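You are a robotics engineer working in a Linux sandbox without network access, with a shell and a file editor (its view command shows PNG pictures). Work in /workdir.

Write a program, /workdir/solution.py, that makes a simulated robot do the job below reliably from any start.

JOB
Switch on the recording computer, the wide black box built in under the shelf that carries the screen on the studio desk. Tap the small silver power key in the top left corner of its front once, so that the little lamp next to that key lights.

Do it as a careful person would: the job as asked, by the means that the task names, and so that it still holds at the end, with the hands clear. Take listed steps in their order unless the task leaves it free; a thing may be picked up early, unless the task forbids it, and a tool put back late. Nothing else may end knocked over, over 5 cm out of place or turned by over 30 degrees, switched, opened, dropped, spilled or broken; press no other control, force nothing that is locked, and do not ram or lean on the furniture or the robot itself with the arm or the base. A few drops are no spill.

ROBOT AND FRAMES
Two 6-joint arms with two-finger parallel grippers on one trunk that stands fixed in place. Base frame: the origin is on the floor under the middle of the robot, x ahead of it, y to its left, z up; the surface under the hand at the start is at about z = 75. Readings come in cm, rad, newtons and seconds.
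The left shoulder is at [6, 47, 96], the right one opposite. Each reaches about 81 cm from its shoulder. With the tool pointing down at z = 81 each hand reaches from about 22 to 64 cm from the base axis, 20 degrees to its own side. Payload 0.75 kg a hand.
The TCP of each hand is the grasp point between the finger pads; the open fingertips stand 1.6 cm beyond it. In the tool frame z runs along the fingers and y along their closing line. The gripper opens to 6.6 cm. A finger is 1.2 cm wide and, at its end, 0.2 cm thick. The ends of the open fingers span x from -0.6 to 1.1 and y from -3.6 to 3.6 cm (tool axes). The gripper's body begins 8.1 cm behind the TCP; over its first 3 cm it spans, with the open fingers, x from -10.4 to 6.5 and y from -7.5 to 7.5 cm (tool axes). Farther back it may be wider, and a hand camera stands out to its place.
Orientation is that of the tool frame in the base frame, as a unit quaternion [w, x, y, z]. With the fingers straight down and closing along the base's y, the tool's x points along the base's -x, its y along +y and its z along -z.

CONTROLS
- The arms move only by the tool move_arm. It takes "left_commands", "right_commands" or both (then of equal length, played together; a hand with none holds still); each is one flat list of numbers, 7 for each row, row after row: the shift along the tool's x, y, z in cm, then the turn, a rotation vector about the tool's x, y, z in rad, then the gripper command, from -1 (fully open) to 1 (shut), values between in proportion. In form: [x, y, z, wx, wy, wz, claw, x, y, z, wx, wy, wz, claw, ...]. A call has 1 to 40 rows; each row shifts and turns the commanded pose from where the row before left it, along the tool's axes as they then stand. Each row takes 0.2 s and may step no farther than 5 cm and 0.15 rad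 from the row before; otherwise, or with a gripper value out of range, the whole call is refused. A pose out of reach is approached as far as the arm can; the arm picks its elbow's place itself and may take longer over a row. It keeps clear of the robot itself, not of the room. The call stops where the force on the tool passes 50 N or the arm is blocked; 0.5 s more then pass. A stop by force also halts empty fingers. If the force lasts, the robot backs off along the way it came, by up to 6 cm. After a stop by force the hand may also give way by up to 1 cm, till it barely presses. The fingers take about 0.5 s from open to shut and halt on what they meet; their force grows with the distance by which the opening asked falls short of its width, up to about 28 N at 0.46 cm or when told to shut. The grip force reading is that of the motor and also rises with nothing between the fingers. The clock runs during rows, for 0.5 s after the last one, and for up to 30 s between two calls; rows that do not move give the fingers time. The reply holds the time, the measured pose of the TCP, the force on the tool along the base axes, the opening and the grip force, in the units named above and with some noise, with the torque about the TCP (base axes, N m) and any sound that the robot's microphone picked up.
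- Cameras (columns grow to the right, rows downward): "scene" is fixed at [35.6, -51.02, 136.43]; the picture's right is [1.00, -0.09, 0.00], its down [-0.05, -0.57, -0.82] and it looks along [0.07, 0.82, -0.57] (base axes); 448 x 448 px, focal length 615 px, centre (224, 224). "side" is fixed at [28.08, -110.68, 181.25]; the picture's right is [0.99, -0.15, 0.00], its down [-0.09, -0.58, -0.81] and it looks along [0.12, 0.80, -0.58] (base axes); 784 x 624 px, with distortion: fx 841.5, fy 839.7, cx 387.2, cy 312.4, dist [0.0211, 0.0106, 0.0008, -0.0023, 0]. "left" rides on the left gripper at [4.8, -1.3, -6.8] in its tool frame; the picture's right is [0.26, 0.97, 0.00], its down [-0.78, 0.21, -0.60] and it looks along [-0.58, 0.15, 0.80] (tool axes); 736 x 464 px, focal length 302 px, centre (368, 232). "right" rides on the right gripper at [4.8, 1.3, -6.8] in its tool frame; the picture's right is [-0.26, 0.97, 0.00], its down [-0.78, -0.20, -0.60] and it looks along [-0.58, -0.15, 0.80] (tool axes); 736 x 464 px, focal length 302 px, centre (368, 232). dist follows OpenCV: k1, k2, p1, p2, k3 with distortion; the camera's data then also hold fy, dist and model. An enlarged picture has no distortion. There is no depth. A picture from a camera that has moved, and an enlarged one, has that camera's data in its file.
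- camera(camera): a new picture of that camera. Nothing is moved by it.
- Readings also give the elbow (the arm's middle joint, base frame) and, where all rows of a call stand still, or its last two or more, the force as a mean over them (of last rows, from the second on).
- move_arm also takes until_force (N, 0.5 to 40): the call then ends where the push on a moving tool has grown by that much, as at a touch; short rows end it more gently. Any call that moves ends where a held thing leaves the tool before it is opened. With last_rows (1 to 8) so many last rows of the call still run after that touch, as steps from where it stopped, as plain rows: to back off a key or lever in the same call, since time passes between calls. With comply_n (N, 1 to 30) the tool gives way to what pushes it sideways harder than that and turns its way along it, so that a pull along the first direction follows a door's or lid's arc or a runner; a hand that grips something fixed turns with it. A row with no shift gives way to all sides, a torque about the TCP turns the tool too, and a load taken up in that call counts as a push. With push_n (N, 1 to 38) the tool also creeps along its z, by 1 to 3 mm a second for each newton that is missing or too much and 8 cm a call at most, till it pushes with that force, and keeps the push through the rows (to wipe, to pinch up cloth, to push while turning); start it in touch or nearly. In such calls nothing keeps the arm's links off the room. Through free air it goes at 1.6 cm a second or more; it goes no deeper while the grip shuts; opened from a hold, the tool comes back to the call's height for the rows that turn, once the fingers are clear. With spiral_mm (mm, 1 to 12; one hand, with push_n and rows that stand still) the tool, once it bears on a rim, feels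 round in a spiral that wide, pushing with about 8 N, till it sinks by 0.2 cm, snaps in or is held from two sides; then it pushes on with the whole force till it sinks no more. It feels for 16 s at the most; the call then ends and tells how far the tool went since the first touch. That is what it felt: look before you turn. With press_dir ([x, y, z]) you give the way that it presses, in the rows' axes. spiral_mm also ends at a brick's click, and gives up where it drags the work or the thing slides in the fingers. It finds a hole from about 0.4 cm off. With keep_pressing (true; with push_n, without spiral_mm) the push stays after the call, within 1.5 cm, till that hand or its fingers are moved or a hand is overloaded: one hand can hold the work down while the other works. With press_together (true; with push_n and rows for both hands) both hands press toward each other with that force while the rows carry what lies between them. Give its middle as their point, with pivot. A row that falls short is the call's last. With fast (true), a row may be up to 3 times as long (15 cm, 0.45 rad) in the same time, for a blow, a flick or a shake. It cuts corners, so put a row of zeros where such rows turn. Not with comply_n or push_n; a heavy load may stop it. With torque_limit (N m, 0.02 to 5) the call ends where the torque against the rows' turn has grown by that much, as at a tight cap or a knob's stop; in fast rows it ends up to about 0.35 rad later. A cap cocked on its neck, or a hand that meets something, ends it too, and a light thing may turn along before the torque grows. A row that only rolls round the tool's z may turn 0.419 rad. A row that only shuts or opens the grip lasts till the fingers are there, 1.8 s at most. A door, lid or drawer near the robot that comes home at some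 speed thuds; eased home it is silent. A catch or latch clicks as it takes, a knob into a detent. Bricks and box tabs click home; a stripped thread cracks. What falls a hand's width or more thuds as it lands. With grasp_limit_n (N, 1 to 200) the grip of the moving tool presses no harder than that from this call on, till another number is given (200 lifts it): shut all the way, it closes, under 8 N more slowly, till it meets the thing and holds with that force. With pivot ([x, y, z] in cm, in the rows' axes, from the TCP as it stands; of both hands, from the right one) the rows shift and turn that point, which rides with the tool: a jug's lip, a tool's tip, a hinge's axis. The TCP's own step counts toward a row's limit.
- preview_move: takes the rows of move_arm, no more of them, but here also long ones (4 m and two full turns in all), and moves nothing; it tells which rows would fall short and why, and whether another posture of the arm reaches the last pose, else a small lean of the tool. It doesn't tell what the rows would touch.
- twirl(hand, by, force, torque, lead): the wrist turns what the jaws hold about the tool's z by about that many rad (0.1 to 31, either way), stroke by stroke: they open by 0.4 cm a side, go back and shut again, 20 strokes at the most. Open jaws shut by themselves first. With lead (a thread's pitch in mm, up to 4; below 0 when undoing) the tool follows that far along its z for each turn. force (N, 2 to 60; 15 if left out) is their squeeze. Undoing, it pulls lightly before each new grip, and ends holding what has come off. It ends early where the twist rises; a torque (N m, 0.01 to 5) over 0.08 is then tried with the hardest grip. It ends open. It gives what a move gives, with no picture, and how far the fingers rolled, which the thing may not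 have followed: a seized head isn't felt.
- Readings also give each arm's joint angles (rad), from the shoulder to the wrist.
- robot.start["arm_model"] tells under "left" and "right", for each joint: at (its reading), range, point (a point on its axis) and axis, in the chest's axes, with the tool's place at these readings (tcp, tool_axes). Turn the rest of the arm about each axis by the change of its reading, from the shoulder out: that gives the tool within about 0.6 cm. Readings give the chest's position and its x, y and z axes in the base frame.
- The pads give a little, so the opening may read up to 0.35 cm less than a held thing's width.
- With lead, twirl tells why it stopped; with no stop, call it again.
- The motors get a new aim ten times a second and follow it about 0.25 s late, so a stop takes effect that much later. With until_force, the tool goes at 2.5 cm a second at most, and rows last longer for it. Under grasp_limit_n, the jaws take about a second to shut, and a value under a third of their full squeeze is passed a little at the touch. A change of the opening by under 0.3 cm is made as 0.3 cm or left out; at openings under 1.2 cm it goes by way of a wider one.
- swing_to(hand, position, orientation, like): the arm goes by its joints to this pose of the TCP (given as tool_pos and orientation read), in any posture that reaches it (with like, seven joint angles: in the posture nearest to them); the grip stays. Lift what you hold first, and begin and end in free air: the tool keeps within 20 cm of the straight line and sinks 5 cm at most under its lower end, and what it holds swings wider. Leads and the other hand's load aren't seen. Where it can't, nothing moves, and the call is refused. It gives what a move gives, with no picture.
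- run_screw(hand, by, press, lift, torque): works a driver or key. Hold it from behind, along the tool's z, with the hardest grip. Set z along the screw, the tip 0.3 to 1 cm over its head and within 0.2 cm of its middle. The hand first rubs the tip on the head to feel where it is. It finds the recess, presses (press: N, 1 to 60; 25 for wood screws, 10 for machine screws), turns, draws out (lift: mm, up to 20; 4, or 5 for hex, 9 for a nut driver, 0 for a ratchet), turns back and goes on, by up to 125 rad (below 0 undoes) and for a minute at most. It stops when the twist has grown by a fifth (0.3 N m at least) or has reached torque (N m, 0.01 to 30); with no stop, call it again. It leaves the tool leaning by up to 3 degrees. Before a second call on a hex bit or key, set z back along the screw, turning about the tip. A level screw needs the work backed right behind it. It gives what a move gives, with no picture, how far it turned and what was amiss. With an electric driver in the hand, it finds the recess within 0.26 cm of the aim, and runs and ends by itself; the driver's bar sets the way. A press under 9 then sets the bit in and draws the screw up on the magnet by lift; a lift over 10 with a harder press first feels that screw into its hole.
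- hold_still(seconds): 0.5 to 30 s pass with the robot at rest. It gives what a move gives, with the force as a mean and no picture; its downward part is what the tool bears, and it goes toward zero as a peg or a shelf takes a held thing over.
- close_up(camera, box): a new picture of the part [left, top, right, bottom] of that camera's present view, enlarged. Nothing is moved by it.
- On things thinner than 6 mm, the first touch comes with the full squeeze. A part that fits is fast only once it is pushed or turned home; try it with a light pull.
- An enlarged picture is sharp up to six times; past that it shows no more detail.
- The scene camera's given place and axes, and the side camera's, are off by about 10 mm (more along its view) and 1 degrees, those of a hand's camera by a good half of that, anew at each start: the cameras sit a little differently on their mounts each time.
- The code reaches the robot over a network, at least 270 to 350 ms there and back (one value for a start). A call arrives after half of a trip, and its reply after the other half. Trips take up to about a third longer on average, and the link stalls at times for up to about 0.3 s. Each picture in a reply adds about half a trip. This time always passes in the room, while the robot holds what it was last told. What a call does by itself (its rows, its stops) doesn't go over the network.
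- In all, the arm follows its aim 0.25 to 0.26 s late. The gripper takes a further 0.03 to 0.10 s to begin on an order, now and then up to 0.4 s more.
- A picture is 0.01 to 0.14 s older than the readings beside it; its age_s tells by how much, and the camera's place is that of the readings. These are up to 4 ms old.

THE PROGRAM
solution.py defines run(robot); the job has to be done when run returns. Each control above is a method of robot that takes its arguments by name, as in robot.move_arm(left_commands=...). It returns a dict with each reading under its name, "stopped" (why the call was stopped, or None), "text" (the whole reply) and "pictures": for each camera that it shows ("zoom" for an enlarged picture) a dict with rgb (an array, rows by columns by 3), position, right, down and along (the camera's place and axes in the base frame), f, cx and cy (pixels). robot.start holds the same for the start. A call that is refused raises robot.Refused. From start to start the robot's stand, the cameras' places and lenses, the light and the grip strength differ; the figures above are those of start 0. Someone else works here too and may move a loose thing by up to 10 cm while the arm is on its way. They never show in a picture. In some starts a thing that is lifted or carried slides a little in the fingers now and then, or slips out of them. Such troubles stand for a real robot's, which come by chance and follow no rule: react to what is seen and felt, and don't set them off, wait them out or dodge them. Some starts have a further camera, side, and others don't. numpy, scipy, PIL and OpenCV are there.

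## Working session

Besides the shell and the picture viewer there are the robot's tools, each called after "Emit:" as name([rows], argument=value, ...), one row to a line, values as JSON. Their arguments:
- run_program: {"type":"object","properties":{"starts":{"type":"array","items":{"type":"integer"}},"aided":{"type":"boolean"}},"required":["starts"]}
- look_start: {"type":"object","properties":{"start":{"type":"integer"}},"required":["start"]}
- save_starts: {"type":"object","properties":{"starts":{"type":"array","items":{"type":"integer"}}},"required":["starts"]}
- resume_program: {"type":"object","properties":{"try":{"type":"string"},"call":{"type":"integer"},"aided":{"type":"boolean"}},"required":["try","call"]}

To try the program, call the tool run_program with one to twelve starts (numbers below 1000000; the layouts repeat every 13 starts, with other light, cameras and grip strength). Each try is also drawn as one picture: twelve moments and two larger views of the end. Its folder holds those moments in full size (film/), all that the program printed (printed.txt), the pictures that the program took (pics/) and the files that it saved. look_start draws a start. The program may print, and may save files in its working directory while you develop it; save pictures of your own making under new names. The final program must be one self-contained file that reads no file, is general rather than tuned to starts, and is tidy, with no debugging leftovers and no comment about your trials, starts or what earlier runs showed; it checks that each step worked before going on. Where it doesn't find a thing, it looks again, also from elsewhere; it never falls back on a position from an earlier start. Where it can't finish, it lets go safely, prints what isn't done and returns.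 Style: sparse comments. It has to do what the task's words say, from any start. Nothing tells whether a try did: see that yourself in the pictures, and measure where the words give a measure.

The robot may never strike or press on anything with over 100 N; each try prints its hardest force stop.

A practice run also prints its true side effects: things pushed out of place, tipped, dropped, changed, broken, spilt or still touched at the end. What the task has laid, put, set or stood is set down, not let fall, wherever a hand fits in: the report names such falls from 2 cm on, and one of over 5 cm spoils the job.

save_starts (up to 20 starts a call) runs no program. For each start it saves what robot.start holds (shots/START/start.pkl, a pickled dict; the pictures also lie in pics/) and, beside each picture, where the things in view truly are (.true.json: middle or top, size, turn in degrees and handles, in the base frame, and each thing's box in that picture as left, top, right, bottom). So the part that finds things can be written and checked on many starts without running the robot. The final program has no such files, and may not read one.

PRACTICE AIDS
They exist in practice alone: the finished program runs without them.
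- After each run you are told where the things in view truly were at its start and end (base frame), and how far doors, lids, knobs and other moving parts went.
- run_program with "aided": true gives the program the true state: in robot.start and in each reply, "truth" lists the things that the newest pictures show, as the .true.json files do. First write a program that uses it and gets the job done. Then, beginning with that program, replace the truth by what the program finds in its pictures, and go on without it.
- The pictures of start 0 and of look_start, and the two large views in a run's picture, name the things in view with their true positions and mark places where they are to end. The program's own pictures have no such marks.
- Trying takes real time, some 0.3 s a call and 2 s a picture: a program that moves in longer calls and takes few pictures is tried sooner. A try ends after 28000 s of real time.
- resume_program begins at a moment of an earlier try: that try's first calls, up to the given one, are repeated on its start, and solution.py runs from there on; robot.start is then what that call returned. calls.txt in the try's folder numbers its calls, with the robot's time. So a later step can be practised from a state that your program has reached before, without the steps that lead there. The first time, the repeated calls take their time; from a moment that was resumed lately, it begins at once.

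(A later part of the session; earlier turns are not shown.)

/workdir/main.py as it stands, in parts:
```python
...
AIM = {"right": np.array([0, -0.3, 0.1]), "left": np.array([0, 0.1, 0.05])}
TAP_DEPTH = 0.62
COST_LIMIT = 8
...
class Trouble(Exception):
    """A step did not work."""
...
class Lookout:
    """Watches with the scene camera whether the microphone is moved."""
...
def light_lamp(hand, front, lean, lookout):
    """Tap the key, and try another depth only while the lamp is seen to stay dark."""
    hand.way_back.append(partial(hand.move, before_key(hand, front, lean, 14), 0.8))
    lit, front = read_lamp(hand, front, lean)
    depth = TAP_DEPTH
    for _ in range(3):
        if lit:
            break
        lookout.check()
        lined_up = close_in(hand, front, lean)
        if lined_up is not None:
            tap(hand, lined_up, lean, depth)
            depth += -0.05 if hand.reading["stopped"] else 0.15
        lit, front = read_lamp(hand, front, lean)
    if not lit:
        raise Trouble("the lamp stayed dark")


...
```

Emit:
resume_program(try="049_start310", call=26, aided=true)

```text
start 310: the program ran to its end; ended at 278 s after 152 calls; force stops 0; side effects: none; picture: runs/062_start310/film.png
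truly, at the start (base frame, cm): recording computer power button middle [58.5, 9.1, 84.5], slid to -0.0 (shut 0.0, open 0.3); desk microphone middle [48.7, 16.2, 88.9], turned 3.0 degrees; recording computer gain knob middle [58.5, -6.9, 80.2], turned to -0.0 degrees (shut 0.0, open 270.0); escape key middle [28.8, -27.4, 76.4], slid to -0.0 (shut 0.0, open 0.3); recording computer phantom power switch middle [57.6, 1.1, 79.5], turned to -0.0 degrees (shut 0.0, open 50.0); recording computer monitor knob middle [58.9, -14.4, 80.2], turned to 135.0 degrees (shut 0.0, open 270.0); microphone lead middle [54.0, 4.7, 75.4]; recording computer phones knob middle [59.2, -21.9, 80.2], turned to 135.0 degrees (shut 0.0, open 270.0); trackball middle [46.6, -30.4, 77.1], turned -17.0 degrees; space bar middle [29.7, -38.4, 76.4], slid to -0.0 (shut 0.0, open 0.3); wide screen middle [73.6, -22.7, 112.5], turned -87.0 degrees
truly, at the end (base frame, cm): recording computer power button middle [58.5, 9.1, 84.5], slid to -0.0 (shut 0.0, open 0.3); desk microphone middle [48.7, 16.2, 88.9], turned 3.0 degrees; recording computer phantom power switch middle [57.6, 1.1, 79.5], turned to -0.0 degrees (shut 0.0, open 50.0); microphone lead middle [54.0, 4.7, 75.4]; recording computer gain knob middle [58.5, -6.9, 80.2], turned to -0.0 degrees (shut 0.0, open 270.0); escape key middle [28.8, -27.4, 76.4], slid to -0.0 (shut 0.0, open 0.3); recording computer monitor knob middle [58.9, -14.4, 80.2], turned to 135.0 degrees (shut 0.0, open 270.0); space bar middle [29.7, -38.4, 76.4], slid to -0.0 (shut 0.0, open 0.3); trackball middle [46.6, -30.4, 77.1], turned -17.0 degrees; computer keyboard middle [35.2, -46.0, 75.9], turned -85.0 degrees; recording computer phones knob middle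 [59.2, -21.9, 80.2], turned to 135.0 degrees (shut 0.0, open 270.0); enter key middle [30.7, -51.3, 76.4], slid to -0.0 (shut 0.0, open 0.3); desk mat middle [39.6, -53.5, 75.1], turned 4.0 degrees
truly, parts that move: recording computer power button slides from 0 (shut) to 3 (open) mm: -0 at the start, -0 to 2.2 on the way, -0 at the end; recording computer gain knob turns from 0 (shut) to 270 (open) degrees: -0 at the start, -0 to -0 on the way, -0 at the end; escape key slides from 0 (shut) to 3 (open) mm: -0 at the start, -0 to -0 on the way, -0 at the end; recording computer phantom power switch turns from 0 (shut) to 50 (open) degrees: -0 at the start, -0 to -0 on the way, -0 at the end; recording computer monitor knob turns from 0 (shut) to 270 (open) degrees: 135 at the start, 135 to 135 on the way, 135 at the end; recording computer phones knob turns from 0 (shut) to 270 (open) degrees: 135 at the start, 135 to 135 on the way, 135 at the end; space bar slides from 0 (shut) to 3 (open) mm: -0 at the start, -0 to -0 on the way, -0 at the end; enter key slides from 0 (shut) to 3 (open) mm: -0 at the start, -0 to -0 on the way, -0 at the end
left (14, 10, 15) [-1.73 -0.12  0.39]
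0.35:cT,cT[0.22],n,cT,cT 0.45:cT,cT,cT,cT,cT 0.55:cT,cT,cT,cT,cT 0.65:cT,cT,cT,cT,cT 0.75:cT,cT,cT,cT,cT 0.85:cT,cT,cT,cT,cT
```

```bash
cd /workdir && python - <<'E'
import glob,re,numpy as np,pickle
m={300:.52,301:.3,302:.2,303:.53,304:.32,305:.3,306:.33,307:.52,308:.36,309:.2,310:.28,207:.38,208:.36,209:.52,213:.48,214:.28}
np.set_printoptions(precision=2,suppress=True,linewidth=200)
for s,v in sorted(m.items(),key=lambda x:x[1]):
    d=(glob.glob(f'runs/049_start{s}')+glob.glob(f'runs/013_start{s}'))[0]
    L=open(d+'/log.txt').read().split('\n')
    k=[i for i,l in enumerate(L) if 'TAP' in l][0]
    F=np.array(eval(L[k-1].split(' F ')[1].split('] [')[0]+']'))
    mo=[l for l in L if l.startswith('fit_mount')][-1][10:-5]
    ff=[l for l in L[:k] if l.startswith('fit_front')][-4:]
    dx=[float(l.split(' d [')[1].split()[0]) for l in ff]
    print(s,v,L[k].split()[1],F,round(np.linalg.norm(F)),mo,dx,ff[-1].split()[-2])
E
```

```text
302 0.2 left [-13.5  14.8   6.4] 21 [ 4.95 -0.72 -7.51] 0.95 [0.05, -0.1, 0.01, -0.08] .x.x.......
309 0.2 right [-12.1 -14.4   6.2] 20 [ 5.07  0.7  -6.38] 0.93 [-0.05, -0.04, -0.04, 0.02] xxxx.x.....
310 0.28 left [-12.   15.8   7.3] 21 [ 4.5  -1.1  -6.86] 0.93 [-0.01, 0.02, -0.12, 0.04] xxx..x.....
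214 0.28 right [-15.8 -16.8   7.4] 24 [ 5.6   0.86 -7.5 ] 0.92 [-0.01, -0.08, -0.02, 0.03] xxxx.xx....
301 0.3 right [-13.5  -1.3   7.8] 16 [ 4.24  0.91 -5.77] 0.85 [-0.04, -0.02, -0.03, -0.01] xxxx.xx....
305 0.3 right [-15.3 -17.7   7.5] 25 [ 4.67  1.07 -6.86] 0.92 [0.1, 0.08, -0.01, -0.0] xxxx.x.....
304 0.32 left [-11.8  14.6   6.9] 20 [ 4.61 -1.56 -6.7 ] 0.89 [0.06, 0.03, -0.01, 0.03] .x.x.xxxxx.
306 0.33 left [-12.9  16.5   7.5] 22 [ 4.87 -1.55 -6.83] 0.91 [-0.16, 0.02, -0.04, 0.05] xxx..x.....
308 0.36 left [-12.2  15.1   7. ] 21 [ 3.48 -0.51 -5.89] 0.84 [0.02, -0.04, -0.09, -0.03] .x.x.......
208 0.36 right [-14.  -16.3   7.4] 23 [ 3.8   1.1  -6.25] 0.85 [0.08, 0.0, -0.01, -0.01] xx.x.xx....
207 0.38 right [-11.8 -12.2   7.6] 19 [ 3.87  0.35 -5.7 ] 0.83 [0.02, 0.0, 0.01, 0.01] xxx..x.....
213 0.48 left [-11.4  14.9   7.1] 20 [ 4.18 -1.03 -5.88] 0.89 [-0.07, -0.07, -0.01, -0.03] .x.x.x.....
300 0.52 right [-13.  -13.2   7.6] 20 [ 4.68  1.44 -6.28] 0.91 [0.13, -0.03, 0.03, 0.05] xxxx.x.....
307 0.52 right [-12.6 -13.6   8.2] 20 [ 4.24  0.87 -6.31] 0.86 [-0.03, 0.09, 0.02, -0.11] xxx..x.....
209 0.52 right [-12.5 -12.5   7.8] 19 [ 4.23  1.38 -5.48] 0.91 [-0.06, 0.03, 0.01, -0.05] xxxx.x.....
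303 0.53 left [-13.8  15.    6.7] 21 [ 5.62 -1.89 -7.57] 0.85 [-0.18, 0.05, -0.0, -0.01] .xxx.xxxxxx
```

```bash
cd /workdir && sed -i 's/^TAP_DEPTH = 0.62/TAP_DEPTH = 0.67/; s/depth += -0.05 if hand.reading\["stopped"\] else 0.15/depth += -0.08 if hand.reading["stopped"] else 0.13/' main.py && grep -n "TAP_DEPTH\|depth +=" main.py && cat main.py dev.py > solution.py && cat >> solution.py <<'E'
_check = Lookout.check
N = [0]
def check(self):
    N[0] += 1
    _check(self)
    if N[0] in (2, 3): raise Trouble('injected')
Lookout.check = check
E
```

```text
58:TAP_DEPTH = 0.67
554:    depth = TAP_DEPTH
562:            depth += -0.08 if hand.reading["stopped"] else 0.13
```

Emit:
run_program(starts=[301,302,305])

```text
start 301: the program ran to its end; ended at 105 s after 64 calls; force stops 0; side effects: none; picture: runs/063_start301/film.png
truly, at the start (base frame, cm): recording computer power button middle [64.0, -36.4, 85.4], slid to -0.0 (shut 0.0, open 0.3); desk microphone middle [55.3, -28.1, 89.8], turned -5.0 degrees; escape key middle [29.9, -68.8, 77.3], slid to -0.0 (shut 0.0, open 0.3)
truly, at the end (base frame, cm): recording computer power button middle [64.0, -36.4, 85.4], slid to -0.0 (shut 0.0, open 0.3); desk microphone middle [55.3, -28.1, 89.8], turned -5.0 degrees; microphone lead middle [59.0, -40.2, 76.3]; recording computer phantom power switch middle [62.0, -44.3, 80.4], turned to -0.0 degrees (shut 0.0, open 50.0); recording computer gain knob middle [62.0, -52.3, 81.1], turned to 0.0 degrees (shut 0.0, open 270.0); escape key middle [29.9, -68.8, 77.3], slid to -0.0 (shut 0.0, open 0.3); recording computer monitor knob middle [61.3, -59.8, 81.1], turned to 135.0 degrees (shut 0.0, open 270.0); trackball middle [47.0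, -74.1, 78.0], turned -25.0 degrees; recording computer phones knob middle [60.7, -67.2, 81.1], turned to 135.0 degrees (shut 0.0, open 270.0); space bar middle [29.3, -79.7, 77.3], slid to -0.0 (shut 0.0, open 0.3)
truly, parts that move: recording computer power button slides from 0 (shut) to 3 (open) mm: -0 at the start, -0 to -0 on the way, -0 at the end; escape key slides from 0 (shut) to 3 (open) mm: -0 at the start, -0 to -0 on the way, -0 at the end; recording computer phantom power switch turns from 0 (shut) to 50 (open) degrees: -0 at the start, -0 to -0 on the way, -0 at the end; recording computer gain knob turns from 0 (shut) to 270 (open) degrees: 0 at the start, 0 to 0 on the way, 0 at the end; recording computer monitor knob turns from 0 (shut) to 270 (open) degrees: 135 at the start, 135 to 135 on the way, 135 at the end; recording computer phones knob turns from 0 (shut) to 270 (open) degrees: 135 at the start, 135 to 135 on the way, 135 at the end; space bar slides from 0 (shut) to 3 (open) mm: -0 at the start, -0 to -0 on the way, -0 at the end
Broke off: injected.
Broke off: injected.
The recording computer is on.

start 302: the program ran to its end; ended at 113 s after 64 calls; force stops 0; side effects: none; picture: runs/063_start302/film.png
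truly, at the start (base frame, cm): recording computer power button middle [62.7, 8.1, 84.0], slid to -0.0 (shut 0.0, open 0.3); desk microphone middle [52.9, 15.0, 88.4], turned 3.0 degrees; escape key middle [33.5, -28.8, 75.9], slid to -0.0 (shut 0.0, open 0.3); trackball middle [51.3, -31.6, 76.6], turned -17.0 degrees; recording computer gain knob middle [62.9, -7.9, 79.7], turned to -0.0 degrees (shut 0.0, open 270.0); recording computer monitor knob middle [63.4, -15.4, 79.7], turned to 135.0 degrees (shut 0.0, open 270.0); space bar middle [34.5, -39.8, 75.9], slid to -0.0 (shut 0.0, open 0.3); recording computer phantom power switch middle [61.9, 0.0, 79.0], turned to -0.0 degrees (shut 0.0, open 50.0); recording computer phones knob middle [63.8, -22.9, 79.7], turned to 135.0 degrees (shut 0.0, open 270.0); microphone lead middle [58.3, 3.6, 74.9]
truly, at the end (base frame, cm): recording computer power button middle [62.7, 8.1, 84.0], slid to -0.0 (shut 0.0, open 0.3); desk microphone middle [52.9, 15.0, 88.4], turned 3.0 degrees; escape key middle [33.5, -28.8, 75.9], slid to -0.0 (shut 0.0, open 0.3); space bar middle [34.5, -39.8, 75.9], slid to -0.0 (shut 0.0, open 0.3); trackball middle [51.3, -31.6, 76.6], turned -17.0 degrees; computer keyboard middle [40.1, -47.3, 75.4], turned -85.0 degrees; microphone lead middle [58.3, 3.6, 74.9]; recording computer phantom power switch middle [61.9, 0.0, 79.0], turned to -0.0 degrees (shut 0.0, open 50.0); recording computer gain knob middle [62.9, -7.9, 79.7], turned to -0.0 degrees (shut 0.0, open 270.0); enter key middle [35.7, -52.7, 75.9], slid to -0.0 (shut 0.0, open 0.3); recording computer monitor knob middle [63.4, -15.4, 79.7], turned to 135.0 degrees (shut 0.0, open 270.0); recording computer phones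 knob middle [63.8, -22.9, 79.7], turned to 135.0 degrees (shut 0.0, open 270.0); desk mat middle [44.6, -54.8, 74.6], turned 5.0 degrees; headphone amplifier left knob middle [67.9, -51.7, 77.7], turned to 0.0 degrees (shut 0.0, open 270.0); wide screen middle [78.2, -23.6, 112.0], turned -87.0 degrees
truly, parts that move: recording computer power button slides from 0 (shut) to 3 (open) mm: -0 at the start, -0 to -0 on the way, -0 at the end; escape key slides from 0 (shut) to 3 (open) mm: -0 at the start, -0 to -0 on the way, -0 at the end; recording computer gain knob turns from 0 (shut) to 270 (open) degrees: -0 at the start, -0 to -0 on the way, -0 at the end; recording computer monitor knob turns from 0 (shut) to 270 (open) degrees: 135 at the start, 135 to 135 on the way, 135 at the end; space bar slides from 0 (shut) to 3 (open) mm: -0 at the start, -0 to -0 on the way, -0 at the end; recording computer phantom power switch turns from 0 (shut) to 50 (open) degrees: -0 at the start, -0 to -0 on the way, -0 at the end; recording computer phones knob turns from 0 (shut) to 270 (open) degrees: 135 at the start, 135 to 135 on the way, 135 at the end; headphone amplifier left knob turns from 0 (shut) to 270 (open) degrees: 0 at the start, 0 to 0 on the way, 0 at the end
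Broke off: injected.
Broke off: injected.
The recording computer is on.

start 305: the program ran to its end; ended at 111 s after 64 calls; force stops 0; side effects: none; picture: runs/063_start305/film.png
truly, at the start (base frame, cm): recording computer power button middle [61.6, 0.5, 84.7], slid to -0.0 (shut 0.0, open 0.3); desk microphone middle [52.2, 8.1, 89.2], turned -1.0 degrees; escape key middle [29.9, -34.3, 76.6], slid to -0.0 (shut 0.0, open 0.3); recording computer gain knob middle [60.7, -15.5, 80.4], turned to -0.0 degrees (shut 0.0, open 270.0); recording computer phantom power switch middle [60.2, -7.5, 79.8], turned to -0.0 degrees (shut 0.0, open 50.0); recording computer monitor knob middle [60.6, -23.0, 80.4], turned to 135.0 degrees (shut 0.0, open 270.0); microphone lead middle [56.9, -3.7, 75.7]; trackball middle [47.4, -38.3, 77.4], turned -21.0 degrees; recording computer phones knob middle [60.5, -30.5, 80.4], turned to 135.0 degrees (shut 0.0, open 270.0); space bar middle [30.2, -45.3, 76.6], slid to -0.0 (shut 0.0, open 0.3)
truly, at the end (base frame, cm): recording computer power button middle [61.6, 0.5, 84.7], slid to -0.0 (shut 0.0, open 0.3); desk microphone middle [52.2, 8.1, 89.2], turned -1.0 degrees; microphone lead middle [56.9, -3.7, 75.7]; recording computer phantom power switch middle [60.2, -7.5, 79.8], turned to -0.0 degrees (shut 0.0, open 50.0); escape key middle [29.9, -34.3, 76.6], slid to -0.0 (shut 0.0, open 0.3); recording computer gain knob middle [60.7, -15.5, 80.4], turned to -0.0 degrees (shut 0.0, open 270.0); recording computer monitor knob middle [60.6, -23.0, 80.4], turned to 135.0 degrees (shut 0.0, open 270.0); trackball middle [47.4, -38.3, 77.4], turned -21.0 degrees; recording computer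 phones knob middle [60.5, -30.5, 80.4], turned to 135.0 degrees (shut 0.0, open 270.0)
truly, parts that move: recording computer power button slides from 0 (shut) to 3 (open) mm: -0 at the start, -0 to -0 on the way, -0 at the end; escape key slides from 0 (shut) to 3 (open) mm: -0 at the start, -0 to -0 on the way, -0 at the end; recording computer gain knob turns from 0 (shut) to 270 (open) degrees: -0 at the start, -0 to -0 on the way, -0 at the end; recording computer phantom power switch turns from 0 (shut) to 50 (open) degrees: -0 at the start, -0 to -0 on the way, -0 at the end; recording computer monitor knob turns from 0 (shut) to 270 (open) degrees: 135 at the start, 135 to 135 on the way, 135 at the end; recording computer phones knob turns from 0 (shut) to 270 (open) degrees: 135 at the start, 135 to 135 on the way, 135 at the end; space bar slides from 0 (shut) to 3 (open) mm: -0 at the start, -0 to -0 on the way, -0 at the end; headphone amplifier left knob turns from 0 (shut) to 270 (open) degrees: 0 at the start, 0 to 0 on the way, 0 at the end
Broke off: injected.
Broke off: injected.
The recording computer is on.
```

```bash
cd /workdir && cp main.py solution.py && awk 'length>112' solution.py; python -m pyflakes solution.py 2>&1 | head; grep -n "#\|open(\|pickle\|truth" solution.py; python -c "print([s%13 for s in [1001,2315,4617,7010,12016,23457,45675,78917,123456,234568,500003,765435]])"
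```

```text
python3.13: No module named pyflakes
16:# Small marks on the computer's front: their middle in the front frame, width and height.
30:# Boxes (x, y and z spans) to keep off: shelf, screen foot, shelf wall, plate, other controls, desk.
39:# The desk microphone's radius by height.
42:# The shut hand in tool axes: finger roots, rail, motor, camera bracket.
51:# Where to look over the desk from: hand, yaw, pitch and height.
54:# Where to face the front from: the tip's distance, and yaw, pitch and roll.
56:# Under load the tip slides away from its own shoulder, so it meets the key a little off the middle.
543:    # Joint friction makes the hand sink as it turns back, so it lifts once it is off the key.
[0, 1, 2, 3, 4, 5, 6, 7, 8, 9, 10, 8]
```

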